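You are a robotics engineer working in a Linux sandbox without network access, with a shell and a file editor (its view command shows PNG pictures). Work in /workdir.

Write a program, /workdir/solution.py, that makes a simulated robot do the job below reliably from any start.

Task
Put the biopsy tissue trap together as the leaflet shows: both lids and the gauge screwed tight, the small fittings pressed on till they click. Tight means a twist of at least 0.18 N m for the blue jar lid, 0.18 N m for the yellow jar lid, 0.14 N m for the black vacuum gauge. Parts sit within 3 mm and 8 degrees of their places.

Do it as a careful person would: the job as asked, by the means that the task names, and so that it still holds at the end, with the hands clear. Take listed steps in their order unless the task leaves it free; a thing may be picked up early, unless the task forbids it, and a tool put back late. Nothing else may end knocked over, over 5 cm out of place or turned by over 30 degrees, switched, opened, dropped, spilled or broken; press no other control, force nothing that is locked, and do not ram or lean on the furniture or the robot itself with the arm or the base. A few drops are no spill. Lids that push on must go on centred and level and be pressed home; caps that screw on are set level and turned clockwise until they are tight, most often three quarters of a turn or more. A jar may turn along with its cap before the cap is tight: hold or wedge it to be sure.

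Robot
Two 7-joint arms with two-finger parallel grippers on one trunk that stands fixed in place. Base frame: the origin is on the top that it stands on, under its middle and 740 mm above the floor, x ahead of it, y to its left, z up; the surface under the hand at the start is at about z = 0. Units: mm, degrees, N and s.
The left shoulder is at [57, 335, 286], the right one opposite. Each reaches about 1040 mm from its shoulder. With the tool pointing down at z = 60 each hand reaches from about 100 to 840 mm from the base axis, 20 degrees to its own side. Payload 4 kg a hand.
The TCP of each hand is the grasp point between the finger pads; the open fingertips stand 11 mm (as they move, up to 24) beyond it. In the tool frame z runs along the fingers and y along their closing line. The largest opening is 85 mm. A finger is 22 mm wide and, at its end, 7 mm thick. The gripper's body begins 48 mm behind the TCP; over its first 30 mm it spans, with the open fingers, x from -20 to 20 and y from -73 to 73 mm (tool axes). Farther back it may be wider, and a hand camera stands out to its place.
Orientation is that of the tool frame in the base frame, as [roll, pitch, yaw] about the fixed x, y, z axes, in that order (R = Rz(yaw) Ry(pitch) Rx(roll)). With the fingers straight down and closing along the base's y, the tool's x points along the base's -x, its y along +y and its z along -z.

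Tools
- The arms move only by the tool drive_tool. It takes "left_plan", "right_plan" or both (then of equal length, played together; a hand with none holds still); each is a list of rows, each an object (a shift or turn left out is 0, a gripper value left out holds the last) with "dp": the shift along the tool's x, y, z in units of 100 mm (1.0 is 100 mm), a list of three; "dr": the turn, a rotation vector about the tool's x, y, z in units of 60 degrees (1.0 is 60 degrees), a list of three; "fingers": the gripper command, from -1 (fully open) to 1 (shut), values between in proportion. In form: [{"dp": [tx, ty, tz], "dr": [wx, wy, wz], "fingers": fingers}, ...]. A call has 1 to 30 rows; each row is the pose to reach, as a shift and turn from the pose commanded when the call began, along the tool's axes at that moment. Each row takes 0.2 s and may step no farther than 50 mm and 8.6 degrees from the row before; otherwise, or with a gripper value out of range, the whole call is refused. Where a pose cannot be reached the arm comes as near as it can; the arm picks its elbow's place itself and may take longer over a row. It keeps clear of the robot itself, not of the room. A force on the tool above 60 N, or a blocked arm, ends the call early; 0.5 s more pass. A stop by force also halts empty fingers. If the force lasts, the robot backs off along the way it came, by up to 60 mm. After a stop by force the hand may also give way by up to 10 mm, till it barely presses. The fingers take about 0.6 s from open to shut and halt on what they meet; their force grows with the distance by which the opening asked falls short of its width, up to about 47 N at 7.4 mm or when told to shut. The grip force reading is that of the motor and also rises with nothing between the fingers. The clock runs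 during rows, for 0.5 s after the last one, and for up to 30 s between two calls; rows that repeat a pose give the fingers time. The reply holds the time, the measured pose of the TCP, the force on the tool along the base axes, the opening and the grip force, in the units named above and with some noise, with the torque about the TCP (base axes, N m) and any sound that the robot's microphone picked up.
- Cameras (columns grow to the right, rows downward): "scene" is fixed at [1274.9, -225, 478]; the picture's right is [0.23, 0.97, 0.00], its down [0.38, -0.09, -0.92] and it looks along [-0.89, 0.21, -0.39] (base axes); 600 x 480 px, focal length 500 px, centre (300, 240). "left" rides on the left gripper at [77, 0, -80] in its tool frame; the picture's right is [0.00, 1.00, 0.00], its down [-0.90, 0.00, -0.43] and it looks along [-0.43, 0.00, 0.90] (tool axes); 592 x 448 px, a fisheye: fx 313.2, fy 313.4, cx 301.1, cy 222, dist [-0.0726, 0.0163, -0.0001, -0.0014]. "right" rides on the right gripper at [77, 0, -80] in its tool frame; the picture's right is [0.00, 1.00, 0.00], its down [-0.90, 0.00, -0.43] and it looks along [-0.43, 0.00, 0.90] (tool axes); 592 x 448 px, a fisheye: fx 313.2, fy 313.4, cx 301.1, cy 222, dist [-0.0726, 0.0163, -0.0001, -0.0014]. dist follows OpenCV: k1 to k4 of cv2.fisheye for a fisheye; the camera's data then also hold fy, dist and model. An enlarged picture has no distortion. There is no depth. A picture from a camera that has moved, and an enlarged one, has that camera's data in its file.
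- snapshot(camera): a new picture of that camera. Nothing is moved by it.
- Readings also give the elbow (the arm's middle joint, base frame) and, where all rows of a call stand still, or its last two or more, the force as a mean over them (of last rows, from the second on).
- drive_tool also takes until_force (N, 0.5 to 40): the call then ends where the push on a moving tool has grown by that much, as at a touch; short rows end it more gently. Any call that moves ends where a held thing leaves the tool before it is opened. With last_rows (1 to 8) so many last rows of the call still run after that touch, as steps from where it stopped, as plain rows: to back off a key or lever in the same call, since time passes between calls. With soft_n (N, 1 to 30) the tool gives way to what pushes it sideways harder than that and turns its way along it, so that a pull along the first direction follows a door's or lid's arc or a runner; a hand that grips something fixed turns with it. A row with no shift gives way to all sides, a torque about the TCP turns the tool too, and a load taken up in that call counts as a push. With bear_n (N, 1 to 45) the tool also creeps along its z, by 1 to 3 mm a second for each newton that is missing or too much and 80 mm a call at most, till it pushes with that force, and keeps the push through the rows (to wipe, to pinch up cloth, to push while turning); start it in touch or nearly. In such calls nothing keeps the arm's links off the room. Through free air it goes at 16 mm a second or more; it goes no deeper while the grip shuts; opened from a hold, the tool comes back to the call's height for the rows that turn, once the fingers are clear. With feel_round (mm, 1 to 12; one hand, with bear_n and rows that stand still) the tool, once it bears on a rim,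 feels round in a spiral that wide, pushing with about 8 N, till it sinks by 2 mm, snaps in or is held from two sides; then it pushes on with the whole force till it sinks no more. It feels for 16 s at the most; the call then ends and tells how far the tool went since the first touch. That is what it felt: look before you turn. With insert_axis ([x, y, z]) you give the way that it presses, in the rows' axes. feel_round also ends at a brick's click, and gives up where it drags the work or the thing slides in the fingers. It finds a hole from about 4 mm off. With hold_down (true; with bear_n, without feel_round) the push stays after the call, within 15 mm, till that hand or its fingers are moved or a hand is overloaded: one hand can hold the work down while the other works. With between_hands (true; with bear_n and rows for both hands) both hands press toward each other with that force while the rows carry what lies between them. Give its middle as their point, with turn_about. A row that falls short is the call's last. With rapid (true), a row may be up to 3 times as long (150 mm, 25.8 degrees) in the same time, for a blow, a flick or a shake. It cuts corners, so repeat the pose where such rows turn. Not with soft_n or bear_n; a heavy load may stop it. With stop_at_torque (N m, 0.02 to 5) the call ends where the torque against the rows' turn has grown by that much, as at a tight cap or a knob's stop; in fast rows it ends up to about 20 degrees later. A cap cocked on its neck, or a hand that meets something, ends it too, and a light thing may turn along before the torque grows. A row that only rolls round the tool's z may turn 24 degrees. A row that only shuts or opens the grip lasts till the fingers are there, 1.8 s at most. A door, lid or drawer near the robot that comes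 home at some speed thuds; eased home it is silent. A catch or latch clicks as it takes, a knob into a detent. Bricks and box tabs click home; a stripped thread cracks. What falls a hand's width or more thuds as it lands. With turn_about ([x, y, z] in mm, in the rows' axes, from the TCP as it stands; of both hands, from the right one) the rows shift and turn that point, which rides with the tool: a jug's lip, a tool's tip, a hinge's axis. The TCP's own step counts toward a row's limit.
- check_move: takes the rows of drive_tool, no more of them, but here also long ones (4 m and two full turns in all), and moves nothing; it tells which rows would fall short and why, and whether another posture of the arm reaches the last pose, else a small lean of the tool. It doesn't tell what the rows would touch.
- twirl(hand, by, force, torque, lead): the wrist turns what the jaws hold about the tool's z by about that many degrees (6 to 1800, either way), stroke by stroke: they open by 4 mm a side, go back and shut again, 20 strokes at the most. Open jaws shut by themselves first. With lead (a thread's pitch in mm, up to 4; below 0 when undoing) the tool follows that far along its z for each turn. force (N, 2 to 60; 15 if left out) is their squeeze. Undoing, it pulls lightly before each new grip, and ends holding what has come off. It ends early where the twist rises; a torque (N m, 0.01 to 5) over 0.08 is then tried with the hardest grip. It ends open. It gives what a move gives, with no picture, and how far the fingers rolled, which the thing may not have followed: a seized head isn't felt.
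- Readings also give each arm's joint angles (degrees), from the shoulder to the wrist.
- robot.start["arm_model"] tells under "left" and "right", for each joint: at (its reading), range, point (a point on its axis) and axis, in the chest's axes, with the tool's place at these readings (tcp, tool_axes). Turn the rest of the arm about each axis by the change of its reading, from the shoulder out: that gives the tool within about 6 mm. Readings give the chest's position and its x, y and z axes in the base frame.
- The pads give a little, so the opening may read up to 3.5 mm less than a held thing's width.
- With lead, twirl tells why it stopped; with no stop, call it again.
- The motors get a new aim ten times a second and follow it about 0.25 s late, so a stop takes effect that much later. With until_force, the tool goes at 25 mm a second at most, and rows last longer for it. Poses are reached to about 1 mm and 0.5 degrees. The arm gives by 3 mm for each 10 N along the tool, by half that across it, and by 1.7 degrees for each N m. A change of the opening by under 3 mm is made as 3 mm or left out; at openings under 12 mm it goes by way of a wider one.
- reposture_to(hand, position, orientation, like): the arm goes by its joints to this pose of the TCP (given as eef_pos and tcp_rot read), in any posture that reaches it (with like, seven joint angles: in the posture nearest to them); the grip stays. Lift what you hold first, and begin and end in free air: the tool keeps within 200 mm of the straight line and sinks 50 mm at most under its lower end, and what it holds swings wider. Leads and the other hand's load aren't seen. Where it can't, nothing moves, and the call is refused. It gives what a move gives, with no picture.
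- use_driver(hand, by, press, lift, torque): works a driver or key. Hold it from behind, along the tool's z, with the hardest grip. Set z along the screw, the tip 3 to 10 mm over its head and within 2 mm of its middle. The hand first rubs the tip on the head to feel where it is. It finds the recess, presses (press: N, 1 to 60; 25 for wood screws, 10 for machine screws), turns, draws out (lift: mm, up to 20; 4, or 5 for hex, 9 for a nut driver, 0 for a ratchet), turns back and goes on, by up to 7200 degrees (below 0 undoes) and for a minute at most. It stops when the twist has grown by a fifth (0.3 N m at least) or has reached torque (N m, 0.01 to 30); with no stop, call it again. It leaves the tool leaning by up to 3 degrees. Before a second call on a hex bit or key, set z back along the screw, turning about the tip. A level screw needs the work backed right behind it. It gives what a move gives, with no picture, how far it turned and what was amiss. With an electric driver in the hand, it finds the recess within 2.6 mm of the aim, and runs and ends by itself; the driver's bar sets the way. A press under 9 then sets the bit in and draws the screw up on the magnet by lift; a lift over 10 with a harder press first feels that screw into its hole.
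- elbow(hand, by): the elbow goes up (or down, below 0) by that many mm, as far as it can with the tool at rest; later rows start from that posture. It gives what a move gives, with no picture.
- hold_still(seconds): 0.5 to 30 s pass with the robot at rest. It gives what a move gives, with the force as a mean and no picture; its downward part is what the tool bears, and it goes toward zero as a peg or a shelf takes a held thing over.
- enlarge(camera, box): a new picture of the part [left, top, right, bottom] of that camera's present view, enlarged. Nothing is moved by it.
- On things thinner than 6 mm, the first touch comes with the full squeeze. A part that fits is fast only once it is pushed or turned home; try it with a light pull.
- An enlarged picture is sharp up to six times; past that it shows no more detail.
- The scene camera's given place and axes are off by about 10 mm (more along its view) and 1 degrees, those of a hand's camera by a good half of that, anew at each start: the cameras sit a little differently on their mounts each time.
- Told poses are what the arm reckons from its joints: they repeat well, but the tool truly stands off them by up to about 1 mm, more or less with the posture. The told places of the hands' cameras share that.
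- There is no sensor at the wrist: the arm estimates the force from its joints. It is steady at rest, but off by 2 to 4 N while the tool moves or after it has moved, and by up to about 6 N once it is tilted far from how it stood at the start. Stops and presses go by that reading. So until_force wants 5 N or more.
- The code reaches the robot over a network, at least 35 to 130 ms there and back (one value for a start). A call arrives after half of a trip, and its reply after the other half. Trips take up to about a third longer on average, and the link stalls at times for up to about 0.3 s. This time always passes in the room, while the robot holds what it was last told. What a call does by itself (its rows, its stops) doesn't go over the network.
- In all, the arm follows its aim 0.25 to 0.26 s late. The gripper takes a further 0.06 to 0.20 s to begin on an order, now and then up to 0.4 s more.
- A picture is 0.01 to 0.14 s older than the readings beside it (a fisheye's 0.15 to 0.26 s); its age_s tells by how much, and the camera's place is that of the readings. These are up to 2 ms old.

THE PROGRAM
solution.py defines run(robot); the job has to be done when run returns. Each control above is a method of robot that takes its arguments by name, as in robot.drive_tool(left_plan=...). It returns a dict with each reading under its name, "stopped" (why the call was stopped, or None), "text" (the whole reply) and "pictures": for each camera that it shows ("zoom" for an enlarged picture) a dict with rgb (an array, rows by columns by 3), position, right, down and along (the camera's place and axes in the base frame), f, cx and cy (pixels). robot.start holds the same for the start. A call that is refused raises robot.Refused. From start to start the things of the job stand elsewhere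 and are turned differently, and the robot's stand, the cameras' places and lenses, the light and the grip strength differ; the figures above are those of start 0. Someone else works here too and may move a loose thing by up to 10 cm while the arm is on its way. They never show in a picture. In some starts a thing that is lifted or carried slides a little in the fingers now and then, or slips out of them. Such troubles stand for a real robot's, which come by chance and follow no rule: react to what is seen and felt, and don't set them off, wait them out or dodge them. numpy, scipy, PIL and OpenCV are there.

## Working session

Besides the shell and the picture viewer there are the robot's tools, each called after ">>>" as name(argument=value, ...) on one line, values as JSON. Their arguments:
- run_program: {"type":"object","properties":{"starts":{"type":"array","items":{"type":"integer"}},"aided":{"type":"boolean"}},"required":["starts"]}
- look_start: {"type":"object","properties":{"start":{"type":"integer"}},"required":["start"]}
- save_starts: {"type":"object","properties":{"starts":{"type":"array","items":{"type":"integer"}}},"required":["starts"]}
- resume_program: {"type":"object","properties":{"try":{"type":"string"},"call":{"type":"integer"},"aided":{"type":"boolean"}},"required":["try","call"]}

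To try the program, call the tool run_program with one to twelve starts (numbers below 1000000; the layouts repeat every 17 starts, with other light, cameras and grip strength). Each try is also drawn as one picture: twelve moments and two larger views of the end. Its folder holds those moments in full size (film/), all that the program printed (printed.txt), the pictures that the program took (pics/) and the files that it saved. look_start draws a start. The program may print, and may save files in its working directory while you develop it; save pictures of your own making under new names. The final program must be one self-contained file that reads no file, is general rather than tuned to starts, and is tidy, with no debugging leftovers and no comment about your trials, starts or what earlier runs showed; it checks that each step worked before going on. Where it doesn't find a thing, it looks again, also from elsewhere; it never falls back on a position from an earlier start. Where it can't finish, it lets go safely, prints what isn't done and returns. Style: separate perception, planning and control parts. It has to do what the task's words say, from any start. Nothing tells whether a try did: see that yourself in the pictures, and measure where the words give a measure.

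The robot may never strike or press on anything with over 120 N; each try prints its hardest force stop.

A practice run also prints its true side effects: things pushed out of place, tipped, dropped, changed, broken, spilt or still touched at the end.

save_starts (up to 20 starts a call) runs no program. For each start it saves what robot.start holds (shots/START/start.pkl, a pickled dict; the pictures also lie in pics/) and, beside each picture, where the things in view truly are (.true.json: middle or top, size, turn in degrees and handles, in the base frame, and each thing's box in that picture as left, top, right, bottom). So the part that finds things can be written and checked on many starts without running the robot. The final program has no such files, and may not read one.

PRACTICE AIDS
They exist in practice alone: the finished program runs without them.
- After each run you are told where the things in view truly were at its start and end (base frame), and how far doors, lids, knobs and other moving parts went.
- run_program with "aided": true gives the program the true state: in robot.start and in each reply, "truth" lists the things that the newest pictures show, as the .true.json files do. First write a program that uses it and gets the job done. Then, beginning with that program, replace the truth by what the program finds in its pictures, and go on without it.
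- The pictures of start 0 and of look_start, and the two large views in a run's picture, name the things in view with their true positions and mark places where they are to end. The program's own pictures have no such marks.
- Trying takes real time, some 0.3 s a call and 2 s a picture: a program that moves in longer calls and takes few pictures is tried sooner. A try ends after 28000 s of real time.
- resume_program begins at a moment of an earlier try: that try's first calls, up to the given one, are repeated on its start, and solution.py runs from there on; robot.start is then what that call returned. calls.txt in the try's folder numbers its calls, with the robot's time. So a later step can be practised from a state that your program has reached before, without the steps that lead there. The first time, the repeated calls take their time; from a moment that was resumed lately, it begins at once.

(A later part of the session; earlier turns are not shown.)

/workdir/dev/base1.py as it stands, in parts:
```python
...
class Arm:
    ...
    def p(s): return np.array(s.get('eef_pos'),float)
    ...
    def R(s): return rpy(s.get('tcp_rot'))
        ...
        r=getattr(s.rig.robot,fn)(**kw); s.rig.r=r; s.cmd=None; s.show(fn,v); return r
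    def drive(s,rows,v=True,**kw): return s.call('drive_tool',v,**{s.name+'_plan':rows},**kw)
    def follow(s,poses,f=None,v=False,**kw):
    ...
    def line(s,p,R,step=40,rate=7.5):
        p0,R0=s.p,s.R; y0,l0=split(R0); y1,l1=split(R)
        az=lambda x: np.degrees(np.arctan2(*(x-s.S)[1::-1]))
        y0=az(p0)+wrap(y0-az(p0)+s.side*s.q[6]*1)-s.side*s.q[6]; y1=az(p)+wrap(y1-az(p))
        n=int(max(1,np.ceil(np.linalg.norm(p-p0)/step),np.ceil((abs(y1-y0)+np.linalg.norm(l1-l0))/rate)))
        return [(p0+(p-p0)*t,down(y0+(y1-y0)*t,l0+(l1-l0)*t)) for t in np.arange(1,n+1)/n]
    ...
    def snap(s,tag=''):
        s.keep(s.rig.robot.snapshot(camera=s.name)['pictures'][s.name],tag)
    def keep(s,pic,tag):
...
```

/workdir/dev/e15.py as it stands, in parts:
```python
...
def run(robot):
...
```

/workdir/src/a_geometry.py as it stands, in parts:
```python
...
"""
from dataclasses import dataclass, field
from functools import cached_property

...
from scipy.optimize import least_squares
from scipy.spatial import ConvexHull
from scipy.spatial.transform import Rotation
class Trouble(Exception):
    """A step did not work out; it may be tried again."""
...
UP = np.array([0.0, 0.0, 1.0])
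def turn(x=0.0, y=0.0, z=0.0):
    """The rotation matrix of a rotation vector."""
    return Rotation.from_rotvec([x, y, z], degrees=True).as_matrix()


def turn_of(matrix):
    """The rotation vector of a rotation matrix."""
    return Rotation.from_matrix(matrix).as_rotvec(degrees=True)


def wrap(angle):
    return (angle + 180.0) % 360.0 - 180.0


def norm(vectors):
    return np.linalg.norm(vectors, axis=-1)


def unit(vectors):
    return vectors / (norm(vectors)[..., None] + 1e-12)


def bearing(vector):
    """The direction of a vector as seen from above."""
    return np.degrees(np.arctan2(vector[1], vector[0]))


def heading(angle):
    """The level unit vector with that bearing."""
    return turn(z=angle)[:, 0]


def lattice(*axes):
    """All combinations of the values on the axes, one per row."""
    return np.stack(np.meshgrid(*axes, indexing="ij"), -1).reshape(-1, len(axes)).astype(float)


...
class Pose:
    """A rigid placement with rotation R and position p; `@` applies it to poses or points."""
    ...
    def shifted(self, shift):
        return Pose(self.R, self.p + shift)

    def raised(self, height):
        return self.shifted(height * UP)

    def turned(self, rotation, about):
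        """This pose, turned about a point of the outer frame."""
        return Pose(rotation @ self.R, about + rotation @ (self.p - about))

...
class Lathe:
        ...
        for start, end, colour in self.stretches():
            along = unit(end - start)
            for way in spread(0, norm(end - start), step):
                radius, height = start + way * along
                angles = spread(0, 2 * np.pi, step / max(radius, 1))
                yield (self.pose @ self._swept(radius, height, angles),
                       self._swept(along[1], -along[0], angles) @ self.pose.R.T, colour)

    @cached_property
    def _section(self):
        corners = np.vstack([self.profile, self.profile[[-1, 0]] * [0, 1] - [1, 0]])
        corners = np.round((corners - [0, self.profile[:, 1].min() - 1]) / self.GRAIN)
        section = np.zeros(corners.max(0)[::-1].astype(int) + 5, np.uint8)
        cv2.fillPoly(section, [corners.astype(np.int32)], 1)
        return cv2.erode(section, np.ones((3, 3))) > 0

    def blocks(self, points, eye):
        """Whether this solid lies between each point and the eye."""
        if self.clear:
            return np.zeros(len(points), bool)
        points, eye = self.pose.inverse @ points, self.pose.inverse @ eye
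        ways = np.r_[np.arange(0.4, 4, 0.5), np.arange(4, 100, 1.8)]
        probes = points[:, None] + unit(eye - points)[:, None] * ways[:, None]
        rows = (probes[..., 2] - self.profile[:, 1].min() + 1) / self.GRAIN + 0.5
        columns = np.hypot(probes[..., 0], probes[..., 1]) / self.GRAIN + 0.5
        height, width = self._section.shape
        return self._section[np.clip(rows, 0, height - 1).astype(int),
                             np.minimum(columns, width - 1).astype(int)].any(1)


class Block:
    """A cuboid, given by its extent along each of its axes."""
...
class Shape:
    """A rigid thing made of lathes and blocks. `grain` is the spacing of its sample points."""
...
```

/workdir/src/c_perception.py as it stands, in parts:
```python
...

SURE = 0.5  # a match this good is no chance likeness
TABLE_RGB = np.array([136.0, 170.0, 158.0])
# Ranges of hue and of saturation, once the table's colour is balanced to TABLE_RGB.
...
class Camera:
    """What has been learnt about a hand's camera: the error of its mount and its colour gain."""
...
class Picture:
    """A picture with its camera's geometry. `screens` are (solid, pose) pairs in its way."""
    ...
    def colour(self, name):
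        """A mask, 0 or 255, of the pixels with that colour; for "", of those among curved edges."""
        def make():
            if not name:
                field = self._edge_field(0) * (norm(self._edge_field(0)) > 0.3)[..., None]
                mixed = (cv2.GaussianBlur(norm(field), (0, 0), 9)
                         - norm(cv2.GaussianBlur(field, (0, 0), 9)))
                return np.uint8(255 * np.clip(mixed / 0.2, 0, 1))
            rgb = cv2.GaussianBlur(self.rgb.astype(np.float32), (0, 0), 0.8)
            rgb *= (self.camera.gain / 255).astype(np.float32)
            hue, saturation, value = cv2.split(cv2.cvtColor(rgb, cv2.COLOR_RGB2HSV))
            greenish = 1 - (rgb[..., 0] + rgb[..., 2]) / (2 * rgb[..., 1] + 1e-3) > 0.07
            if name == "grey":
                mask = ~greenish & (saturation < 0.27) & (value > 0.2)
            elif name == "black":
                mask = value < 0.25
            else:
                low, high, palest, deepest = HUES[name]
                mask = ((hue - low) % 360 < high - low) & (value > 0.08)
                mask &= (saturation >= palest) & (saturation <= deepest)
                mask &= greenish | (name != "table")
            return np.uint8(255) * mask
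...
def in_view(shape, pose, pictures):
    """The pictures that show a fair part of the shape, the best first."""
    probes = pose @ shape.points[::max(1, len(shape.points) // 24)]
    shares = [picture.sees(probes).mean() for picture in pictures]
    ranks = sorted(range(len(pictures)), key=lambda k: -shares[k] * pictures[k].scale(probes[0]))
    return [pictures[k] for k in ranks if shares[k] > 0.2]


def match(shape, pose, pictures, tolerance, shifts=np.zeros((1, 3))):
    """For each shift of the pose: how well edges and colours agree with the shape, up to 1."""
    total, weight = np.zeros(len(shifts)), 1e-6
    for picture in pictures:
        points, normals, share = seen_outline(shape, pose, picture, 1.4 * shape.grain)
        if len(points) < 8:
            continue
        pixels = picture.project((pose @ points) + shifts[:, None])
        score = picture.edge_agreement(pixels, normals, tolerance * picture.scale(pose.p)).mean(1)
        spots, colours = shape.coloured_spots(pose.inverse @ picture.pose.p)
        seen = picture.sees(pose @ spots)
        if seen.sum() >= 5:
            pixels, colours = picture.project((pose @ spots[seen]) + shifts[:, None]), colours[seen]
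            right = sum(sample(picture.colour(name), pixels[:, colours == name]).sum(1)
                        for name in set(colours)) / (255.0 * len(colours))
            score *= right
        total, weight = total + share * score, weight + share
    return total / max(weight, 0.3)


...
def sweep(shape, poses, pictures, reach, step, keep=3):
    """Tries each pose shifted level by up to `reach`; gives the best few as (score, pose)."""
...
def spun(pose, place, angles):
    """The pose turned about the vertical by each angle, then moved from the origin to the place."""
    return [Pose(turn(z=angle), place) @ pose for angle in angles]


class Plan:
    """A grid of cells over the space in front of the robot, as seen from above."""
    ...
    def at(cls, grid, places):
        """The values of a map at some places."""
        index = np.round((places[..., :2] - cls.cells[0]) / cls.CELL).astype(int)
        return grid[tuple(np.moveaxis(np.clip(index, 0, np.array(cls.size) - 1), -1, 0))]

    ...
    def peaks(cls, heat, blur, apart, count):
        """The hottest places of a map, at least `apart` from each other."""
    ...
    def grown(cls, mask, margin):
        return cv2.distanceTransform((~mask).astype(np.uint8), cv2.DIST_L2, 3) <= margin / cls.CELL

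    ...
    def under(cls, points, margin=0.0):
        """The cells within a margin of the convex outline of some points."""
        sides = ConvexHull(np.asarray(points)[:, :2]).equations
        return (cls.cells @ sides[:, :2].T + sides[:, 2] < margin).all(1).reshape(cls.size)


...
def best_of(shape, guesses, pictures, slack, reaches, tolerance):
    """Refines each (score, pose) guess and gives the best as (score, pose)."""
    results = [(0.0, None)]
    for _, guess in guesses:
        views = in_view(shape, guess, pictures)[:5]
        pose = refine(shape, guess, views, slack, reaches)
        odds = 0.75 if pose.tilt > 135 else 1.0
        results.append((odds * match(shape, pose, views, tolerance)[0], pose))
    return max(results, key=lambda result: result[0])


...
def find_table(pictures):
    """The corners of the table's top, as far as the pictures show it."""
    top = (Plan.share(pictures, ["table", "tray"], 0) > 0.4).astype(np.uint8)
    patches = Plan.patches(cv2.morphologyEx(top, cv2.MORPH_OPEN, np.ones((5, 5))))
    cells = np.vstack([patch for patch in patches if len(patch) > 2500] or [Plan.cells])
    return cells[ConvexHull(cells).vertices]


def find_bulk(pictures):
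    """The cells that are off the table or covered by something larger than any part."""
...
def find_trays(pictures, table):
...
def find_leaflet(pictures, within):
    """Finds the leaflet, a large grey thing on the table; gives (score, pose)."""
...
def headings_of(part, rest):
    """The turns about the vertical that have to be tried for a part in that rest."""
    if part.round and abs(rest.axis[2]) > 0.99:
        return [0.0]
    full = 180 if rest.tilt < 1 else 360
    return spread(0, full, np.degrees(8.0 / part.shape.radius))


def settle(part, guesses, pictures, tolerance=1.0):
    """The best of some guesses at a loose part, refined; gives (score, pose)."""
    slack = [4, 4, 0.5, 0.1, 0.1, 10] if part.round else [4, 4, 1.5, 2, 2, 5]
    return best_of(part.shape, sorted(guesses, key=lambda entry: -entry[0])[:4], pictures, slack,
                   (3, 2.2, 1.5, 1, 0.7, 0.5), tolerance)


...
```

```bash
cd /workdir && for r in $(ls -d runs/01[0-9]_start0 runs/02[0-4]_start0); do echo $r $(grep -c . $r/printed.txt) $(grep -o "bear_n=[0-9A-Z]*" $r/solution.py | sort | uniq | tr '\n' ' '); done; sed -n '/^def run/,$p' dev/e8.py | head -40; sed -n '/^def run/,$p' dev/e9.py | head -30; sed -n '/^def run/,$p' dev/e10.py | head -30
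```

```text
runs/010_start0 23 bear_n=35
runs/011_start0 50 bear_n=40
runs/012_start0 17 bear_n=2 bear_n=30
runs/013_start0 28 bear_n=2 bear_n=30
runs/014_start0 55 bear_n=2 bear_n=45
runs/015_start0 21 bear_n=2 bear_n=30
runs/016_start0 28 bear_n=2 bear_n=25 bear_n=28 bear_n=N
runs/017_start0 38
runs/018_start0 28
runs/019_start0 33 bear_n=2 bear_n=22 bear_n=25 bear_n=30 bear_n=42 bear_n=N
runs/020_start0 48 bear_n=10 bear_n=2 bear_n=N
runs/021_start0 34 bear_n=N
runs/022_start0 20 bear_n=N
runs/023_start0 73 bear_n=N
runs/024_start0 22 bear_n=20 bear_n=N
def run(robot):
    g=Rig(robot); L,A=g.L,g.Rt
    A.go(A.p+[0,0,70],v=False)
    A.go([480,40,170],down(40))
    pick(A,[540.5,120.5],22,17,46,60,lift=150)
    tg=S(42,30)[:2]
    A.go(np.r_[tg,150],down(50+135),hold=1)
    A.go(np.r_[tg,96],hold=1); A.fine(np.r_[tg,96])
    dz(A,14,7,until_force=8); print(rel(g,'yellow','overflow'))
    def regrip(back,z,N):
        still(A,4,bear_n=2,v=False); still(A,2,fc(60),v=False)
        if back: roll(A,-back,20,v=False)
        A.go(np.r_[tg,z],hold=1); still(A,2,1,v=False); still(A,5,bear_n=N)
    still(A,5,bear_n=22)
    roll(A,270,15,bear_n=22); print(rel(g,'yellow','overflow'))
    regrip(270,83,25)
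    roll(A,180,15,bear_n=25); print(rel(g,'yellow','overflow'))
    for k in range(3): roll(A,30,6,bear_n=25); print(rel(g,'yellow','overflow'))
    regrip(270,81,30)
    for k in range(3): roll(A,30,6,bear_n=30); print(rel(g,'yellow','overflow'))
    regrip(0,81,42)
    for k in range(2): roll(A,30,10,bear_n=42); print(rel(g,'yellow','overflow'))
    regrip(0,81,30)
    A.drive([{'dp':[0,k*.01,0]} for k in (1,2,3)],bear_n=30)
    for k in range(2): roll(A,20,5,bear_n=30); print(rel(g,'yellow','overflow'),rel(g,'yellow','stand')[1::4])
    still(A,4,bear_n=2,v=False); still(A,2,fc(60),v=False)
    A.go(np.r_[tg,190]); A.go([400,-100,330])
def run(robot):
    g=Rig(robot); L,A=g.L,g.Rt
    A.go(A.p+[0,0,100],v=False)
    A.go([430,-20,260],down(130),hold=1)
    still(L,2,-1)
    R=np.array([[0,0,-1],[1,0,0],[0,-1,0.]]).T
    L.call('reposture_to',hand='left',position=[430,110,209],orientation=[float(x) for x in Rot.from_matrix(R).as_euler('xyz',degrees=True)])
    L.follow([(np.array([430,110-k*12.2,209.]),R) for k in range(1,11)],v=True); still(L,2,1)
    print(rel(g,'blue','collecting'))
    def relax(): still(A,2,fc(66),v=False); still(A,2,1,v=False)
    for T in (.2,.3):
        relax(); print(quiet(A,15,1,T),rel(g,'blue','collecting'))
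    for T in (.15,.2,.3,.4,.5):
        relax(); print('undo',quiet(A,-10,1,T),rel(g,'blue','collecting'))
    roll(A,-30,3); print(rel(g,'blue','collecting'))
    for T in (.12,.12,.15,.15,.18,.21,.25,.3,.4,.5,.7,.9,1.2):
        relax(); print(quiet(A,20,1,T),rel(g,'blue','collecting'))
def run(robot):
    g=Rig(robot); L,A=g.L,g.Rt
    A.go([400,60,260],down(40))
    pick(A,[269.5,141.1],30,14,38,45,lift=150)
    tg=S(-30,-46)[:2]
    A.go(np.r_[tg+[0,60],150],down(90)); A.go(np.r_[tg,150],down(90),hold=1)
    A.go(np.r_[tg,72],hold=1); A.fine(np.r_[tg,72])
    dz(A,18,9,until_force=8); print(rel(g,'gauge','stand'))
    def regrip(back,N):
        still(A,3,bear_n=2,v=False); z=A.p[2]; still(A,2,fc(48),v=False)
        if back: roll(A,-back,20,v=False)
        A.go(np.r_[tg,z],hold=1); still(A,2,1,v=False); still(A,3,bear_n=N,v=False)
    still(A,4,bear_n=10); print(rel(g,'gauge','stand'))
    for k in range(9):
        y=split(A.R)[0]
        r=roll(A,95,8,bear_n=10,stop_at_torque=.35); print(rel(g,'gauge','stand'))
        if r['stopped']: break
        regrip(95,10)
    still(A,3,bear_n=2,v=False); still(A,2,fc(52),v=False)
    A.go(np.r_[tg,190]); A.go([420,-150,330])
    for name,xy,top,depth,st,yaw in (('barb',[319.2,191],4+13,11,-78,-56),('knob',[221.1,169.4],22,13,30,34)):
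        w=18 if name=='barb' else 26
        L.go(np.r_[xy,200],down(-20))
        pick(L,xy,top,depth,w,-20,lift=160)
        tg=S(st,-46)[:2]; z=31+(top-4-depth)+tip(w)
        L.go(np.r_[tg,160],down(yaw),hold=1); L.go(np.r_[tg,z+6],hold=1); L.fine(np.r_[tg,z+6])
        dz(L,18,9,until_force=8); print(rel(g,name,'stand'))
        for N in (5,10,15,20,25,30,38):
            still(L,3,bear_n=N)
        print(rel(g,name,'stand'))
```

```bash
cd /workdir && cat runs/0*/printed.txt | grep -o -i "\(heard\|stopped\|the call\|ended\).*" | sed 's/[0-9.]\+/N/g' | sort | uniq -c | sort -rn | head -20; cat runs/0*/printed.txt | sed 's/.*ff=[0-9.]* *//' | grep -v "^ *[\[(0-9]" | sed 's/-\?[0-9.]\+/N/g' | cut -c1-200 | sort | uniq -c | sort -rn | head -30
```

```text
     13 stopped in row N (right hand): touch
      9 stopped in row N (right hand): the torque grew by the amount asked
      6 stopped in row N (right hand): the force on the tool changed by as much as was asked; the commanded pose now lies on the row's line, as far along as the tool got"]
      6 stopped in row N (right hand): the force on the tool changed by as much as was asked; the commanded pose now lies on the row's line, as far along as the tool got
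      5 heard: snap
      3 stopped in row N (left hand): touch
      1 stopped': None, 'text': 'clock: N\nleft_eef_pos: [N, N, N]\nleft_tcp_rot: [-N, N, -N]\nleft_ft_force: [N, N, N]\nleft_moment: [N, N, N]\nleft_opening: N\nleft_finger_force: N\nleft_joint angles: [-N, N, -N, N, N, N, N]\nleft_elbow: [N, N, N]\nright_eef_pos: [N, -N, N]\nright_tcp_rot: [-N, N, N]\nright_ft_force: [N, N, N]\nright_moment: [N, N, N]\nright_opening: N\nright_finger_force: N\nright_joint angles: [N, N, -N, N, N, N, N]\nright_elbow: [N, -N, N]\nchest position: [-N, N, N]\nchest axes: [[N, N, N], [-N, N, N], [N, N, N]]', 'clock': N, 'left_eef_pos': [N, N, N], 'left_tcp_rot': [-N, N, -N], 'left_ft_force': [N, N, N], 'left_moment': [N, N, N], 'left_opening': N, 'left_finger_force': N, 'left_joint angles': [-N, N, -N, N, N, N, N], 'left_elbow': [N, N, N], 'right_eef_pos': [N, -N, N], 'right_tcp_rot': [-N, N, N], 'right_ft_force': [N, N, N], 'right_moment': [N, N, N], 'right_opening': N, 'right_finger_force': N, 'right_joint angles': [N, N, -N, N, N, N, N], 'right_elbow': [N, -N, N], 'chest position': [-N, N, N], 'chest axes': [[N, N, N], [-N, N, N], [N, N, N]], 'truth': [{'name': 'trap stand', 'centre': [N, N, N], 'size': [N, N, N], 'yaw': N, 'tilt': N, 'foot_top_z': [N, N]}, {'name': 'collecting jar', 'centre': [N, -N, N], 'size': [N, N, N], 'yaw': N, 'tilt': N, 'foot_top_z': [N, N]}, {'name': 'overflow jar', 'centre': [N, -N, N], 'size': [N, N, N], 'yaw': N, 'tilt': N, 'foot_top_z': [N, N]}, {'name': 'green tissue basket', 'centre': [N, -N, N], 'size': [N, N, N], 'yaw': N, 'tilt': N, 'foot_top_z': [N, N]}, {'name': 'white float cage', 'centre': [N, -N, N], 'size': [N, N, N], 'yaw': N, 'tilt': N, 'foot_top_z': [N, N]}, {'name': 'orange float', 'centre': [N, N, N], 'size': [N, N, N], 'yaw': N,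 'tilt': N, 'foot_top_z': [N, N]}, {'name': 'grey link pipe', 'centre': [N, N, N], 'size': [N, N, N], 'yaw': -N, 'tilt': N, 'foot_top_z': [N, N]}, {'name': 'blue jar lid', 'centre': [N, -N, N], 'size': [N, N, N], 'yaw': N, 'tilt': N, 'foot_top_z': [N, N]}, {'name': 'yellow jar lid', 'centre': [N, N, N], 'size': [N, N, N], 'yaw': -N, 'tilt': N, 'foot_top_z': [N, N]}, {'name': 'purple check valve', 'centre': [N, N, N], 'size': [N, N, N], 'yaw': -N, 'tilt': N, 'foot_top_z': [N, N]}, {'name': 'white air filter', 'centre': [N, N, N], 'size': [N, N, N], 'yaw': N, 'tilt': N, 'foot_top_z': [-N, N]}, {'name': 'silver hose barb', 'centre': [N, N, N], 'size': [N, N, N], 'yaw': N, 'tilt': N, 'foot_top_z': [N, N]}, {'name': 'black vacuum gauge', 'centre': [N, N, N], 'size': [N, N, N], 'yaw': N, 'tilt': N, 'foot_top_z': [N, N]}, {'name': 'red regulator knob', 'centre': [N, N, N], 'size': [N, N, N], 'yaw': N, 'tilt': N, 'foot_top_z': [N, N]}, {'name': 'brass silencer', 'centre': [N, N, N], 'size': [N, N, N], 'yaw': N, 'tilt': N, 'foot_top_z': [-N, N]}, {'name': 'trap leaflet', 'centre': [N, -N, N], 'size': [N, N, N], 'yaw': N, 'tilt': N, 'foot_top_z': [N, N]}], 'pictures': ['scene', 'right', 'left'], 'arm_model': {'left': {'at': [-N, N, -N, N, N, N, N], 'range': [[-N, N], [-N, N], [-N, N], [N, N], [-N, N], [-N, N], [-N, N]], 'point': [[N, N, -N], [N, N, N], [N, N, N], [N, N, N], [N, N, N], [N, N, N], [N, N, N]], 'axis': [[N, N, -N], [-N, N, N], [N, N, N], [N, N, -N], [N, -N, -N], [N, N, N], [N, N, -N]], 'slides': [False, False, False, False, False, False, False], 'tcp': [N, N, -N], 'tool_axes': [[-N, N, -N], [N, N, N], [N, N, -N]]}, 'right': {'at': [N, N, -N, N, N, N, N], 'range': [[-N, N], [-N, N], [-N, N], [N, N], [-N, N], [-N, N], [-N, N]], 'point': [[N, -N, -N], [N, -N, N], [N, -N,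 N], [N, -N, N], [N, -N, N], [N, -N, N], [N, -N, N]], 'axis': [[N, N, N], [-N, N, N], [-N, -N, -N], [-N, N, N], [-N, -N, N], [-N, N, -N], [-N, -N, N]], 'slides': [False, False, False, False, False, False, False], 'tcp': [N, -N, -N], 'tool_axes': [[-N, N, -N], [N, N, N], [N, N, -N]]}}}
      1 stopped', 'text', 'taken', 'truth', 'pictures']) taken
      1 stopped', 'text', 'right hand would fall short', 'truth', 'pictures'] right hand would fall short: row N (row N: joint N at its end (N is at the shoulder); short by N mm and N degrees; no clear posture reaches the last pose from here)
      1 stopped', 'text', 'clock', 'left_eef_pos', 'left_tcp_rot', 'left_ft_force', 'left_mean force', 'left_moment', 'left_opening', 'left_finger_force', 'left_joint angles', 'left_elbow', 'right_eef_pos', 'right_tcp_rot', 'right_ft_force', 'right_mean force', 'right_moment', 'right_opening', 'right_finger_force', 'right_joint angles', 'right_elbow', "right joints allow a turn about the tool's z of", 'chest position', 'chest axes', 'truth', 'pictures']) []
      1 stopped in row N (right hand): the torque grew by the amount asked; the commanded pose is now the measured one
      1 heard: thud stopped in row N (left hand): the held thing left the tool
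      1 heard: pop
    193 
     27    TRUTH collecting jar [N, N, N] N N [N, N]
     27    TRUTH blue jar lid [N, N, N] N N [N, N]
     20 T=N turned N stop=True Mz=N  (N, N, N)
     17 q=[N N N N  N N N]
     16 q=[N N  N N N N N]
     16 head pan, tilt: [N, N]
     15 q=[N, N, N, N, N, N, N] stop=None
     14     pipe [([N, N, N], N, N, [N, N])]
     13 stopped in row N (right hand): touch
     13 q=[ N  N N  N  N  N N]
     12 T=N turned N stop=False Mz=N  (N, N, N)
     11 q=[ N  N  N  N   N  N N]
     10    rel N N N [N, N] N stand [N, N] N
      9 stopped in row N (right hand): the torque grew by the amount asked
      9    rel N N N [N, N] stand [N, N, N] N
      8    Mz N [N, N, N, N, N]
      8     valve [([N, N, N], N, N, [N, N])]
      8     filter [([N, N, N], N, N, [N, N])]
      7 undo T=N turned N stop=False Mz=N  (N, N, N)
      7 q=[ N  N  N N   N  N  N]
      7 T N N
      7 T N
      7    rel N N N [N, N] stand [N, N] N
      7    TEXT ["right joints allow a turn about the tool's z of: [N, N]"]
      6 right hand out of reach, approached as far as the arm can: row N
      6 q=[  N   N  N   N   N   N N]
      6    TEXT ["stopped in row N (right hand): the force on the tool changed by as much as was asked; the commanded pose now lies on the row's line, as far along as the tool got"]
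      5 q=[ N N N N  N N N]
      5 q=[ N  N   N N  N  N N]
```

```bash
cd /workdir && python3 - <<'E'
s=open('src/a_geometry.py').read()
s=s.replace('from dataclasses import dataclass, field\n','from copy import copy\nfrom dataclasses import dataclass\n')
s=s.replace('from scipy.spatial import ConvexHull','from scipy.spatial import ConvexHull, cKDTree')
s=s.replace('''        ways = np.r_[np.arange(0.4, 4, 0.5), np.arange(4, 100, 1.8)]
        probes = points[:, None] + unit(eye - points)[:, None] * ways[:, None]
''','''        rays, size = unit(eye - points), norm(self.profile).max()
        first = np.maximum(-(points * rays).sum(1, keepdims=True) - size, 0)
        ways = first + np.r_[np.arange(0.4, 4, 0.5), np.arange(4, 2 * size, 1.8)]
        probes = points[:, None] + rays[:, None] * ways[..., None]
''')
s=s.replace('''    def blocks(self, points, eye):
        return np.any(''','''    @cached_property
    def box(self):
        return Block(*zip(self.points.min(0), self.points.max(0)))

    def solids_at(self, pose):
        """Copies of its solids, moved by a pose."""
        solids = [copy(solid) for solid in self.solids]
        for solid in solids:
            solid.pose = pose @ solid.pose
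        return solids

    def blocks(self, points, eye):
        return np.any(''')
open('src/a_geometry.py','w').write(s)

s=open('src/c_perception.py').read()
s=s.replace('''            if name == "grey":''','''            if name == "other":
                mask = (self.colour("table") | self.colour("tray")) == 0
            elif name == "grey":''')
s=s.replace('''        odds = 0.75 if pose.tilt > 135 else 1.0
        results.append((odds * match(shape, pose, views, tolerance)[0], pose))
''','''        results.append((match(shape, pose, views, tolerance)[0], pose))
''')
s=s.replace('''    return total / max(weight, 0.3)
''','''    odds = 0.75 if pose.tilt > 135 else 1.0
    return odds * total / max(weight, 0.3)
''')
i=s.index('def settle(')
s=s[:i]+'''def resting(part, guesses, pictures):
    """The best of some guesses at a loose part, refined; gives (score, pose)."""
    slack = [4, 4, 0.5, 0.1, 0.1, 10] if part.round else [4, 4, 1.5, 2, 2, 5]
    return best_of(part.shape, sorted(guesses, key=lambda entry: -entry[0])[:4], pictures, slack,
                   (3, 2.2, 1.5, 1, 0.7, 0.5), 1.0)


def part_among(part, pictures, places_for, floor):
    """Tries the part in each of its rests at the places that places_for(rest) gives."""
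    results = [(0.0, None)]
    for rests in (part.rests[:1], part.rests[1:]):
        guesses = []
        for rest in rests:
            for place in places_for(rest):
                poses = spun(rest, (*place[:2], floor(place)), headings_of(part, rest))
                views = in_view(part.shape, poses[0], pictures)[:3]
                guesses += sweep(part.shape, poses, views, max(12, 0.4 * part.shape.radius), 3.0, 2)
        results.append(resting(part, guesses, pictures))
        if results[-1][0] > SURE:
            break
    return max(results, key=lambda result: result[0])


def find_part(part, pictures, within, floor):
    """Finds a loose part in some cells of the plan; floor(place) is the height that it lies at."""
    def places_for(rest):
        heat = Plan.share(pictures, [part.colour], (rest @ part.core)[2] + 2, within)
        return Plan.peaks(heat, min(0.35 * part.shape.radius, 12), 16, 20)

    return part_among(part, pictures, places_for, floor)


class Scene:
    """What is known about the things on the table."""

    def __init__(self):
        self.table = np.ones(Plan.size, bool)
        self.heap = np.zeros(Plan.size, bool)  # cells under bulky things of unknown shape
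        self.trays, self.stand, self.leaflet = [], None, None
        self.loose = {}    # name: pose in the base frame
        self.mounted = {}  # name: pose in the stand's frame

    def read_furniture(self, pictures):
        """Finds the table, the trays, the leaflet and other bulky things."""
        self.table, self.leaflet = Plan.under(find_table(pictures), -3), None
        self.heap = np.zeros(Plan.size, bool)
        self.trays = [tray for tray in find_trays(pictures, self.table) if tray]
        score, leaflet = find_leaflet(pictures, self.open_cells())
        self.leaflet = leaflet if score > LIKELY else None
        for picture in pictures:
            picture.screens += self.screens()
        covered = Plan.share(pictures, ["other"], 0) > 0.7
        self.heap = find_bulk(pictures) & covered & ~Plan.grown(~self.open_cells(), 10)

    def read_part(self, part, pictures, near=None):
        """Looks for a loose part in the pictures, all over or near a place; True if it is found."""
        self.loose.pop(part.name, None)
        within = self.open_cells(stand_too=near is not None)
        if near is not None:
            within &= (norm(Plan.cells - near[:2]) < 230).reshape(Plan.size)
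        score, pose = find_part(part, pictures, within, self.floor)
        if score > LIKELY:
            self.loose[part.name] = pose
        return score > LIKELY

    def screens(self):
        return [(LEAFLET.solids[1], self.leaflet)] if self.leaflet else []

    def floor(self, place):
        """The height of what a thing at that place stands on."""
        tops = [(tray, TRAY_HALF, TRAY_FLOOR) for tray in self.trays] + [(self.stand, (100, 66), 6)]
        return max(height * (np.abs(pose.inverse @ [*place[:2], 0])[:2] < half).all()
                   for pose, half, height in tops)

    def open_cells(self, stand_too=False):
        """The cells of the table that nothing known stands on."""
        taken = Plan.grown(self.heap, 5) | (norm(Plan.cells) < 50).reshape(Plan.size)
        for side in (-1, 1):
            taken |= (norm(Plan.cells - SHOULDER[:2] * [1, side]) < 52).reshape(Plan.size)
        for shape, pose in self.things(without=["trays", "trunk"] + ["stand"] * stand_too):
            taken |= Plan.under(pose @ shape.points, 3)
        return self.table & ~taken

    def things(self, without=()):
        """All known things as (shape, pose), but for those named."""
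        named = [("trunk", TRUNK, Pose()), ("stand", STAND, self.stand),
                 ("leaflet", LEAFLET, self.leaflet)]
        named += [("trays", TRAY, tray) for tray in self.trays]
        named += [(name, PARTS[name].shape, pose) for name, pose in self.loose.items()]
        named += [(name, PARTS[name].shape, self.stand @ pose) for name, pose in self.mounted.items()]
        return [(shape, pose) for name, shape, pose in named if pose and name not in without]

    def points(self, without=()):
        """Points all over the known things; bulky things of unknown shape count as mounds."""
        inward = cv2.distanceTransform((self.heap | ~self.table).astype(np.uint8), cv2.DIST_L2, 3)
        cells, tops = Plan.cells[self.heap.ravel()], 15 + 2 * Plan.CELL * inward[self.heap]
        mound = [np.c_[cells, share * np.minimum(tops, 130)] for share in (0.3, 0.65, 1.0)]
        return np.vstack(mound + [pose @ shape.points for shape, pose in self.things(without)])

    def assembly(self):
        """The stand with all that is mounted on it, as one shape."""
        solids = [solid for name, pose in self.mounted.items()
                  for solid in PARTS[name].shape.solids_at(pose)]
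        return Shape(*STAND.solids, *solids, grain=STAND.grain)
'''
s=s.replace("SURE = 0.5  # a match this good is no chance likeness\n","SURE, LIKELY = 0.5, 0.25  # scores of a match that needs no rival, and of one worth believing\n")
open('src/c_perception.py','w').write(s)
E
cat > src/d_planning.py <<'E'


# ======================================================================================
# Planning
# ======================================================================================

UPPER_ARM, FOREARM, HAND = 420.8, 314.3, 309.5
CAMERA_AT = np.array([77.0, 0.0, -80.0])
LEFT, RIGHT = 1, -1
OPEN = 85.0


def shoulder(side):
    return SHOULDER * [1, side, 1]


def tool_pose(point, yaw, pitch=0.0, roll=0.0):
    """The tool pointing down with its camera toward `yaw`; a positive pitch lifts the camera."""
    return Pose(turn(z=yaw) @ np.diag([1.0, -1, -1]) @ turn(y=pitch) @ turn(x=roll), point)


def yaw_and_lean(pose):
    """Splits the tool's orientation into a yaw and a following lean about a level axis."""
    axis = np.cross(UP, -pose.axis)
    lean = unit(axis) * np.degrees(np.arctan2(norm(axis), -pose.axis[2]))
    return bearing((turn(*-lean) @ pose.R)[:, 0]), lean


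def fingertips(opening):
    """How far the fingertips stand beyond the TCP."""
    return np.sqrt(57.15 ** 2 - (opening / 2 - 5.5) ** 2) - 32.9


def finger_blocks(opening):
    half, tip = opening / 2, fingertips(opening)
    return [block for side in (-1, 1) for block in (
        Block((-12, 12), (side * (half - 0.5), side * (half + 15)), (tip - 38, tip + 1)),
        Block((-20, 20), (side * half, side * (half + 33)), (tip - 60, tip - 37)))]


def hand_spheres(opening):
    """Spheres (x, y, z, radius) in the tool's frame that make up the hand, and its fingers."""
    half, tip = opening / 2, fingertips(opening)
    fingers = [(9, half + 2, tip - 2, 2), (9, half + 5, tip - 2, 2), (3, half + 3.5, tip - 3.5, 3.5),
               (7.5, half + 4.5, tip - 7, 4), (9.5, half + 4, tip - 15, 2), (9.5, half + 4, tip - 27, 2)]
    fingers += [(4.5, half + 7, tip - back, 7.2) for back in (13, 22, 31)]
    links = [(6, half + 10, tip - 42, 9), (6, half + 25, tip - 51, 9), (12, half + 4, tip - 48, 8),
             (12, half / 2 + 7, -62, 9), (0, max(half + 28, 46), -56, 13), (0, 56, -76, 17),
             (0, 22, -82, 26)]
    body = [(0, 0, -112, 42), (0, 0, -145, 46), (0, 0, -185, 47), (0, 0, -225, 47),
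            (0, 0, -265, 48), (0, 0, -HAND, 55), (82, 0, -92, 22), (55, 0, -110, 15),
            (-47, 0, -83, 18), (-47, 0, -104, 18), (62, 26, -146, 29), (62, -26, -146, 29)]
    mirrors = lattice([-1, 1], [-1, 1], [1], [1])[:, None]
    return (np.vstack([np.unique((links * mirrors).reshape(-1, 4), axis=0), body]),
            (fingers * mirrors).reshape(-1, 4))


def posture(side, pose):
    """The joint angles that reach a pose with the elbow up, and the elbow's place."""
    reach = pose.p - HAND * pose.axis - shoulder(side)
    cosine = (reach @ reach - UPPER_ARM ** 2 - FOREARM ** 2) / (2 * UPPER_ARM * FOREARM)
    bend = np.arccos(np.clip(cosine, -1, 1))
    lift = (np.arctan2(norm(reach[:2]), reach[2])
            - np.arctan2(FOREARM * np.sin(bend), UPPER_ARM + FOREARM * np.cos(bend)))
    swing, (lift, bend) = turn(z=bearing(reach)), np.degrees([lift, bend])
    wrist = (swing @ turn(y=lift + bend)).T @ pose.R @ np.diag([-1.0, -1, 1])
    joints = [-side * bearing(reach), lift, 0.0, bend, side * bearing(wrist[:, 2]),
              np.degrees(np.arccos(np.clip(wrist[2, 2], -1, 1))), side * bearing(wrist[2] * [-1, 1, 1])]
    return np.array(joints), shoulder(side) + UPPER_ARM * (swing @ turn(y=lift))[:, 2]


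def strain(side, pose):
    """Zero for a comfortable pose, more near the joints' ends, infinite beyond reach."""
    _, _, _, bend, twist, flex, roll = np.abs(posture(side, pose)[0])
    excess = np.array([(40 - bend) / 20, (bend - 125) / 17, (twist - 80) / 60, (35 - flex) / 23,
                       (flex - 100) / 13, (roll - 100) / 45])
    return np.inf if excess.max() > 1 else 6 * np.sum(np.maximum(excess, 0) ** 2)


@dataclass
class Option:
    """A pose that one hand could take, with its opening and what speaks against it."""

    side: int
    pose: Pose
    opening: float
    cost: float = 0.0
    then: Pose = None  # where the part that it takes is to end up turned, if anywhere


class Planner:
    """Chooses poses and routes that keep a hand, and what it holds, off the known things."""

    ROOMY = 22.0

    def __init__(self, scene, without=(), load=None):
        self.scene, self.tree = scene, cKDTree(scene.points(without), balanced_tree=False)
        load = np.zeros((0, 3)) if load is None else load[::max(1, len(load) // 70)]
        self.load = np.c_[load, np.zeros(len(load))]

    def clearance(self, side, poses, opening, grazing=False):
        """Per pose, the smallest gap; when `grazing`, the fingers may come near the table."""
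        body, fingers = hand_spheres(opening)
        spheres = np.vstack([body, fingers, self.load])
        radii = np.r_[np.full(4, 50.0), spheres[:, 3]]
        centres = np.array([np.vstack([
            np.linspace(posture(side, pose)[1], pose.p - HAND * pose.axis, 6)[1:-1],
            pose @ spheres[:, :3]]) for pose in poses])
        gaps = np.empty(centres.shape[:2])
        for group in (radii < 10, radii >= 10):
            gaps[:, group] = self.tree.query(
                centres[:, group], distance_upper_bound=radii[group].max() + self.ROOMY)[0]
        counted = slice(4 + len(body) if grazing else None)
        gaps[:, counted] = np.minimum(gaps[:, counted], centres[:, counted, 2] - TRAY_FLOOR)
        return np.minimum((gaps - radii).min(1), self.ROOMY)

    def choose(self, options, least=2.5, approach=(), accept=lambda option: True):
        """The best option that is in reach and clear, as are its poses `approach` farther back."""
        ranked = [(option.cost + strain(option.side, option.pose), option) for option in options]
        best, best_cost = None, np.inf
        for cost, option in sorted(ranked, key=lambda entry: entry[0]):
            if cost + 45 / self.ROOMY >= best_cost:
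                break
            poses = [option.pose] + [backed(option.pose, way) for way in approach]
            gap = self.clearance(option.side, poses, option.opening, grazing=True).min()
            if (gap >= least and cost + 45 / gap < best_cost
                    and strain(option.side, poses[-1]) < np.inf and accept(option)):
                best, best_cost = option, cost + 45 / gap
        return best

    def route(self, side, start, goal, opening):
        """Poses from start to goal that pass low over whatever is in the way."""
        best = self._over_things(side, arc(side, start, goal), opening)
        if best[0] < 0.7:
            inner = min(start.p, goal.p, key=lambda point: norm(point[:2]))
            hub = inner + 130 * heading(np.clip(bearing(inner), -45, 45))
            stops = [start, Pose(start.R, hub), Pose(goal.R, hub), goal]
            path = [pose for a, b in zip(stops, stops[1:]) for pose in arc(side, a, b)]
            best = max(best, self._over_things(side, path, opening), key=lambda entry: entry[0])
        return best[1]

    def _over_things(self, side, path, opening):
        """Lifts a path where needed; gives the share of the wanted gap that it keeps, and it."""
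        steps = [norm(b.p - a.p) + norm(turn_of(a.R.T @ b.R)) for a, b in zip(path, path[1:])]
        way = np.r_[0, np.cumsum(steps)]
        first, last = np.maximum(self.clearance(side, [path[0], path[-1]], opening), 4) - 0.5
        wanted = np.minimum(np.minimum(first + 0.3 * way, last + 0.3 * (way[-1] - way)),
                            self.ROOMY - 0.5)
        lifts = np.zeros(len(path))
        for k, pose in enumerate(path[1:-1], 1):
            widest = -np.inf
            for lift in np.arange(0, 400 - pose.p[2], 12):
                if lift and posture(side, pose.raised(lift))[0][3] < 15:
                    break
                gap = self.clearance(side, [pose.raised(lift)], opening)[0]
                if gap > widest + 1 or gap >= wanted[k]:
                    widest, lifts[k] = gap, lift
                if gap >= wanted[k]:
                    break
        heights = np.array([pose.p[2] for pose in path]) + lifts
        slope = np.maximum(np.abs(way - way[:, None]) - 30, 0)
        heights = (heights - 0.9 * slope).max(1)
        lifted = [pose.raised(height - pose.p[2]) for pose, height in zip(path, heights)]
        kept = (self.clearance(side, lifted, opening) / wanted).min()
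        return kept, [lifted[0]] + lifted + [lifted[-1], path[-1]]

    def viewpoint(self, side, point, yaw, opening, distance=190.0, slant=6.0, spread_by=180):
        """A pose, with about that yaw, from which the hand's camera looks at a point."""
        options = []
        for twist, farther, off, pitch in lattice(np.arange(-spread_by, spread_by + 1, 20),
                                                  [0, 50, 120], [slant, slant + 17], [0, -15, 15]):
            axes = tool_pose((0, 0, 0), yaw + twist, pitch)
            aim = CAMERA_AT + (distance + farther) * turn(y=-off)[:, 2]
            cost = abs(twist) / 25 + farther / 25 + (off - slant) / 8 + abs(pitch) / 6
            options.append(Option(side, axes.shifted(point - axes @ aim), opening, cost))
        screens = self.scene.screens() + [(block, Pose()) for block in TRUNK_SCREENS]
        probes = point + lattice([-12, 12], [-12, 12], [0])

        def in_sight(option):
            eye = option.pose @ CAMERA_AT
            return not any(solid.blocks(pose.inverse @ probes, pose.inverse @ eye).any()
                           for solid, pose in screens)

        best = self.choose(options, 12, accept=in_sight)
        return best and best.pose

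    def free_places(self, near, room=42.0):
        """Places on the table or a tray with room around them, the nearest first."""
        cells = ~Plan.grown(~self.scene.table, room + 20)
        places = Plan.cells.reshape(*Plan.size, 2)[::6, ::6][cells[::6, ::6]]
        places = np.c_[places, [self.scene.floor(place) for place in places]]
        places = places[self.tree.query(places + 8 * UP)[0] > room]
        places = places[Plan.at(self.scene.open_cells(), places)]
        return places[np.argsort(norm(places - near))]

    def widest_stroke(self, side, point, opening):
        """The first and last yaw of the longest free clockwise turn of the tool about a point."""
        yaws = bearing(point - shoulder(side)) + np.arange(140, -141, -5)
        poses = [tool_pose(point, yaw) for yaw in yaws]
        free = self.clearance(side, poses, opening, grazing=True) > 5
        free &= np.isfinite([strain(side, pose) for pose in poses])
        edges = np.flatnonzero(np.diff(np.r_[False, free, False])).reshape(-1, 2)
        first, after = max(edges, key=lambda run: run[1] - run[0], default=(0, 1))
        return yaws[first], yaws[after - 1]


def backed(pose, way):
    """The pose that the tool comes from: back along its axis and, if it leans, higher."""
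    return pose.shifted(way * unit(UP - pose.axis))


def arc(side, start, goal):
    """Poses from start to goal on a curve about the shoulder, never across the wrist's end."""
    def polar(pose):
        radial = pose.p - shoulder(side)
        yaw, lean = yaw_and_lean(pose)
        return np.r_[bearing(radial), norm(radial[:2]), pose.p[2], wrap(yaw - bearing(radial)), lean]

    first, last = polar(start), polar(goal)
    change = np.abs(last - first)
    count = int(np.ceil(max(norm(goal.p - start.p) / 25, (change[3] + norm(change[4:])) / 12, 1)))
    poses = []
    for swing, radius, height, twist, *lean in np.linspace(first, last, count + 1):
        point = shoulder(side) * [1, 1, 0] + radius * heading(swing) + height * UP
        poses.append(tool_pose(point, swing + twist).turned(turn(*lean), point))
    return poses


def gripping(point, axes, width, overhang):
    """The tool, turned as `axes`, with its fingertips `overhang` beyond a point between them."""
    return Pose(axes.R, point + (overhang - fingertips(width)) * axes.axis)


def above(pose, width, point, normal):
    """The pose, moved along a plane's normal just so far that the fingertips clear the plane."""
    corners = pose @ lattice([-11, 11], [-width / 2 - 7, width / 2 + 7], [fingertips(width)])
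    return pose.shifted(max(0.0, 1.6 - ((corners - point) @ normal).min()) * normal)


def openings(part):
    """Openings with which to come at a part, each with its cost."""
    return [(min(part.width + 20, OPEN), 0.0), (part.width + 13, 1.5), (part.width + 8, 5.0)]


def upright_grips(part, pose):
    """Ways to take a standing part from above, as (tool pose, cost)."""
    if part.round:
        leans = [(0, 0)] + [(pitch, 0) for pitch in (-20, -10, 10, 20)]
        for yaw in range(0, 360, 10):
            for pitch, _ in leans:
                tool = gripping(pose @ (0, 0, part.tips + 5), tool_pose(pose.p, yaw, pitch), part.width, 5)
                yield above(tool, part.width, pose.p, UP), abs(pitch) / 1.5
        return
    for flip, along, pitch, roll in lattice([-90, 90], [0, -14, 14], [0, -10, 10, -20, 20, -30, 30],
                                            [0, -10, 10, -20, 20, -30, 30]):
        axes = tool_pose(pose.p, flip, pitch, roll)
        tool = gripping(np.array([0, along, part.waist]), axes, part.width, part.waist - part.tips)
        yield pose @ tool, abs(along) / 3 + np.hypot(pitch, roll) / 3


def lying_grips(part, pose, floor, slants):
    """Ways to take a toppled part across its axis, the hand slanting toward the part's top.

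    Gives (tool pose, slant, the level axis about which the part has to be turned upright).
    """
    free = abs(pose.axis[2]) > 0.98
    for toward in range(0, 360, 20) if free else [bearing(pose.axis)]:
        for slant in slants:
            for yaw, pitch in ((toward, -slant), (toward + 180, slant)):
                tool = gripping(pose @ (0, 0, part.waist), tool_pose(pose.p, yaw, pitch), part.width, 7)
                yield above(tool, part.width, floor * UP, UP), slant, heading(toward - 90)


def set_down(part, pose, place):
    """The part, turned as in that pose, resting with its core over a place."""
    lowest = (pose @ part.shape.points)[:, 2].min()
    return pose.shifted(place - np.r_[(pose @ part.core)[:2], lowest])
E
cat > src/e_control.py <<'E'


# ======================================================================================
# Control
# ======================================================================================

class Slipped(Trouble):
    """The held part has left the fingers."""


class Link:
    """The connection to the robot: its latest readings and the sounds heard so far."""

    def __init__(self, robot):
        self.robot, self.readings, self.sounds = robot, dict(robot.start), []

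    def call(self, tool, **arguments):
        try:
            reply = getattr(self.robot, tool)(**arguments)
        except self.robot.Refused as refusal:
            raise Trouble(f"{tool} was refused: {refusal}") from refusal
        self.readings.update(reply)
        self.sounds += [line for line in reply["text"].splitlines() if line.startswith("heard")]
        return reply

    def clicked_since(self, mark):
        return any("snap" in sound or "click" in sound for sound in self.sounds[mark:])


class Arm:
    """One arm with its gripper and its camera."""

    def __init__(self, link, name, side):
        self.link, self.name, self.side = link, name, side
        self.camera = Camera()
        self.lens = Picture(link.robot.start["pictures"][name], Camera())
        self.lens_at = self.pose.inverse @ self.lens.told
        self.aim = self.pose  # the pose that the arm was last told to take
        self.part, self.held = None, None  # what it holds, and its pose in the tool's frame

    def reading(self, key):
        return self.link.readings[f"{self.name}_{key}"]

    @property
    def pose(self):
        angles = Rotation.from_euler("xyz", self.reading("tcp_rot"), degrees=True)
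        return Pose(angles.as_matrix(), self.reading("eef_pos"))

    @property
    def opening(self):
        return float(np.clip(self.reading("opening"), 0, OPEN))

    @property
    def yaw(self):
        return yaw_and_lean(self.pose)[0]

    @property
    def load(self):
        """The points of what it holds, in the tool's frame."""
        return self.part and self.held @ self.part.shape.points

    def _drive(self, rows, **options):
        """Plays rows; gives why they ended early, or None."""
        stop = self.link.call("drive_tool", **{f"{self.name}_plan": rows}, **options)["stopped"]
        if stop and "left the tool" in stop and self.part:
            self.aim = self.pose
            raise Slipped(f"the {self.part.name} slipped out of the fingers")
        return stop

    def _row(self, pose):
        step = self.aim.inverse @ pose
        return {"dp": (step.p / 100).tolist(), "dr": (turn_of(step.R) / 60).tolist()}

    def follow(self, poses, stride=40.0, opening=None, **options):
        """Moves through poses in rows at most a stride long; gives why it stopped, or None."""
        dense = []
        for start, end in zip([self.aim] + poses, poses):
            change = turn_of(start.R.T @ end.R)
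            count = int(np.ceil(max(norm(end.p - start.p) / stride, norm(change) / 7.5, 1e-9)))
            dense += [Pose(start.R @ turn(*share * change), start.p + share * (end.p - start.p))
                      for share in np.arange(1, count + 1) / count]
        for first in range(0, len(dense), 30):
            chunk = dense[first:first + 30]
            rows = [self._row(pose) for pose in chunk]
            if opening is not None:
                rows[0]["fingers"] = 1 - 2 * opening / OPEN
            stop, reached = self._drive(rows, **options), self.pose
            miss, twist = reached.p - chunk[-1].p, turn_of(reached.R @ chunk[-1].R.T)
            # The aim is not reported; while the arm runs free it is pulled toward the readings.
            self.aim = reached if stop or norm(miss) > 3 else Pose(
                turn(*0.35 * twist) @ chunk[-1].R, chunk[-1].p + 0.35 * miss)
            if stop:
                return stop
        return None

    def move(self, poses, stride=40.0, opening=None):
        """Moves through free air and comes to rest."""
        stop = self.follow(poses + poses[-1:], stride, opening)
        if stop:
            raise Trouble(f"the {self.name} hand was stopped on its way: {stop}")
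        if norm(self.pose.p - poses[-1].p) > 5:
            raise Trouble(f"the {self.name} hand fell short of its goal")

    def centre(self, pose, within=0.35):
        """Comes down onto a pose, again if need be, till the hand is right over it."""
        for _ in range(4):
            self.move([pose])
            if norm((self.pose.p - pose.p)[:2]) < within:
                return
            self.move([pose.raised(3)])
        self.move([pose])

    def feel(self, pose, force=6.0, stride=3.0):
        """Moves slowly toward a pose; True if it meets something first."""
        return self.follow([pose], stride, until_force=force) is not None

    def set_fingers(self, opening):
        self._drive([{"fingers": 1 - 2 * float(opening) / OPEN}] * 2)

    def grip(self, part):
        self.set_fingers(0)
        if not part.width - 5 < self.opening < part.width + 2.5:
            raise Trouble(f"the fingers shut to {self.opening:.0f} mm on the {part.name}")

    def release(self, opening):
        self.part = self.held = None
        self.set_fingers(opening)

    def bear(self, force, rows=4, more=0.0):
        """Pushes along the tool with a force that is `more` above the last one."""
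        # Pushing makes the arm creep away from its shoulder; this leans it back.
        inward = self.pose.R.T @ unit((shoulder(self.side) - self.pose.p) * [1, 1, 0])
        self._drive([{"dp": (inward * 0.06 * more / 100).tolist()}] * rows, bear_n=force)
        self.aim = self.pose

    def roll(self, angle, stride, **options):
        """Turns the tool about its axis; gives how far it went and whether it was stopped."""
        before, count = self.reading("joint angles")[6], int(np.ceil(abs(angle) / stride))
        rows = [{"dr": [0, 0, float(angle * k / count / 60)]} for k in range(1, count + 1)]
        start = self.pose
        stop = self._drive(rows, **options)
        self.aim = self.pose
        went = turn_of(start.R.T @ self.pose.R)[2]
        guess = np.sign(angle) * abs(self.reading("joint angles")[6] - before)
        return guess + wrap(went - guess), stop is not None

    def lift_elbow(self):
        """Brings the elbow back up if it has sunk."""
        if self.reading("elbow")[2] < posture(self.side, self.pose)[1][2] - 25:
            self.link.call("elbow", hand=self.name, by=400)

    def reposture(self, pose):
        angles = Rotation.from_matrix(pose.R).as_euler("xyz", degrees=True)
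        self.link.call("reposture_to", hand=self.name, position=pose.p.tolist(),
                       orientation=angles.tolist(), like=posture(self.side, pose)[0].tolist())
        self.aim = self.pose

    def _picture(self, data, screens):
        own = [(block, self.pose) for block in finger_blocks(self.opening)]
        return Picture(data, self.camera, own + list(screens))

    def snapshot(self, screens=()):
        data = self.link.call("snapshot", camera=self.name)["pictures"][self.name]
        return self._picture(data, screens)

    def enlarge(self, box, screens=()):
        box = [float(edge) for edge in box]
        data = self.link.call("enlarge", camera=self.name, box=box)["pictures"]["zoom"]
        return self._picture(data, screens)

    def zoom(self, points, margin, screens=()):
        """An enlarged picture of some points and a margin around them."""
        local = (self.pose @ self.lens_at @ self.camera.mount).inverse @ points
        pixels, size = self.lens.pixels(local), np.array(self.lens.rgb.shape[1::-1])
        half = np.ptp(pixels, axis=0).max() / 2 + margin * self.lens.focal[0] / norm(local).mean()
        half = np.clip(half, 40, 0.4 * size.min())
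        middle = np.clip((pixels.min(0) + pixels.max(0)) / 2, half, size - half)
        return self.enlarge(np.r_[middle - half, middle + half], screens)
E
```

```text
(no output)
```

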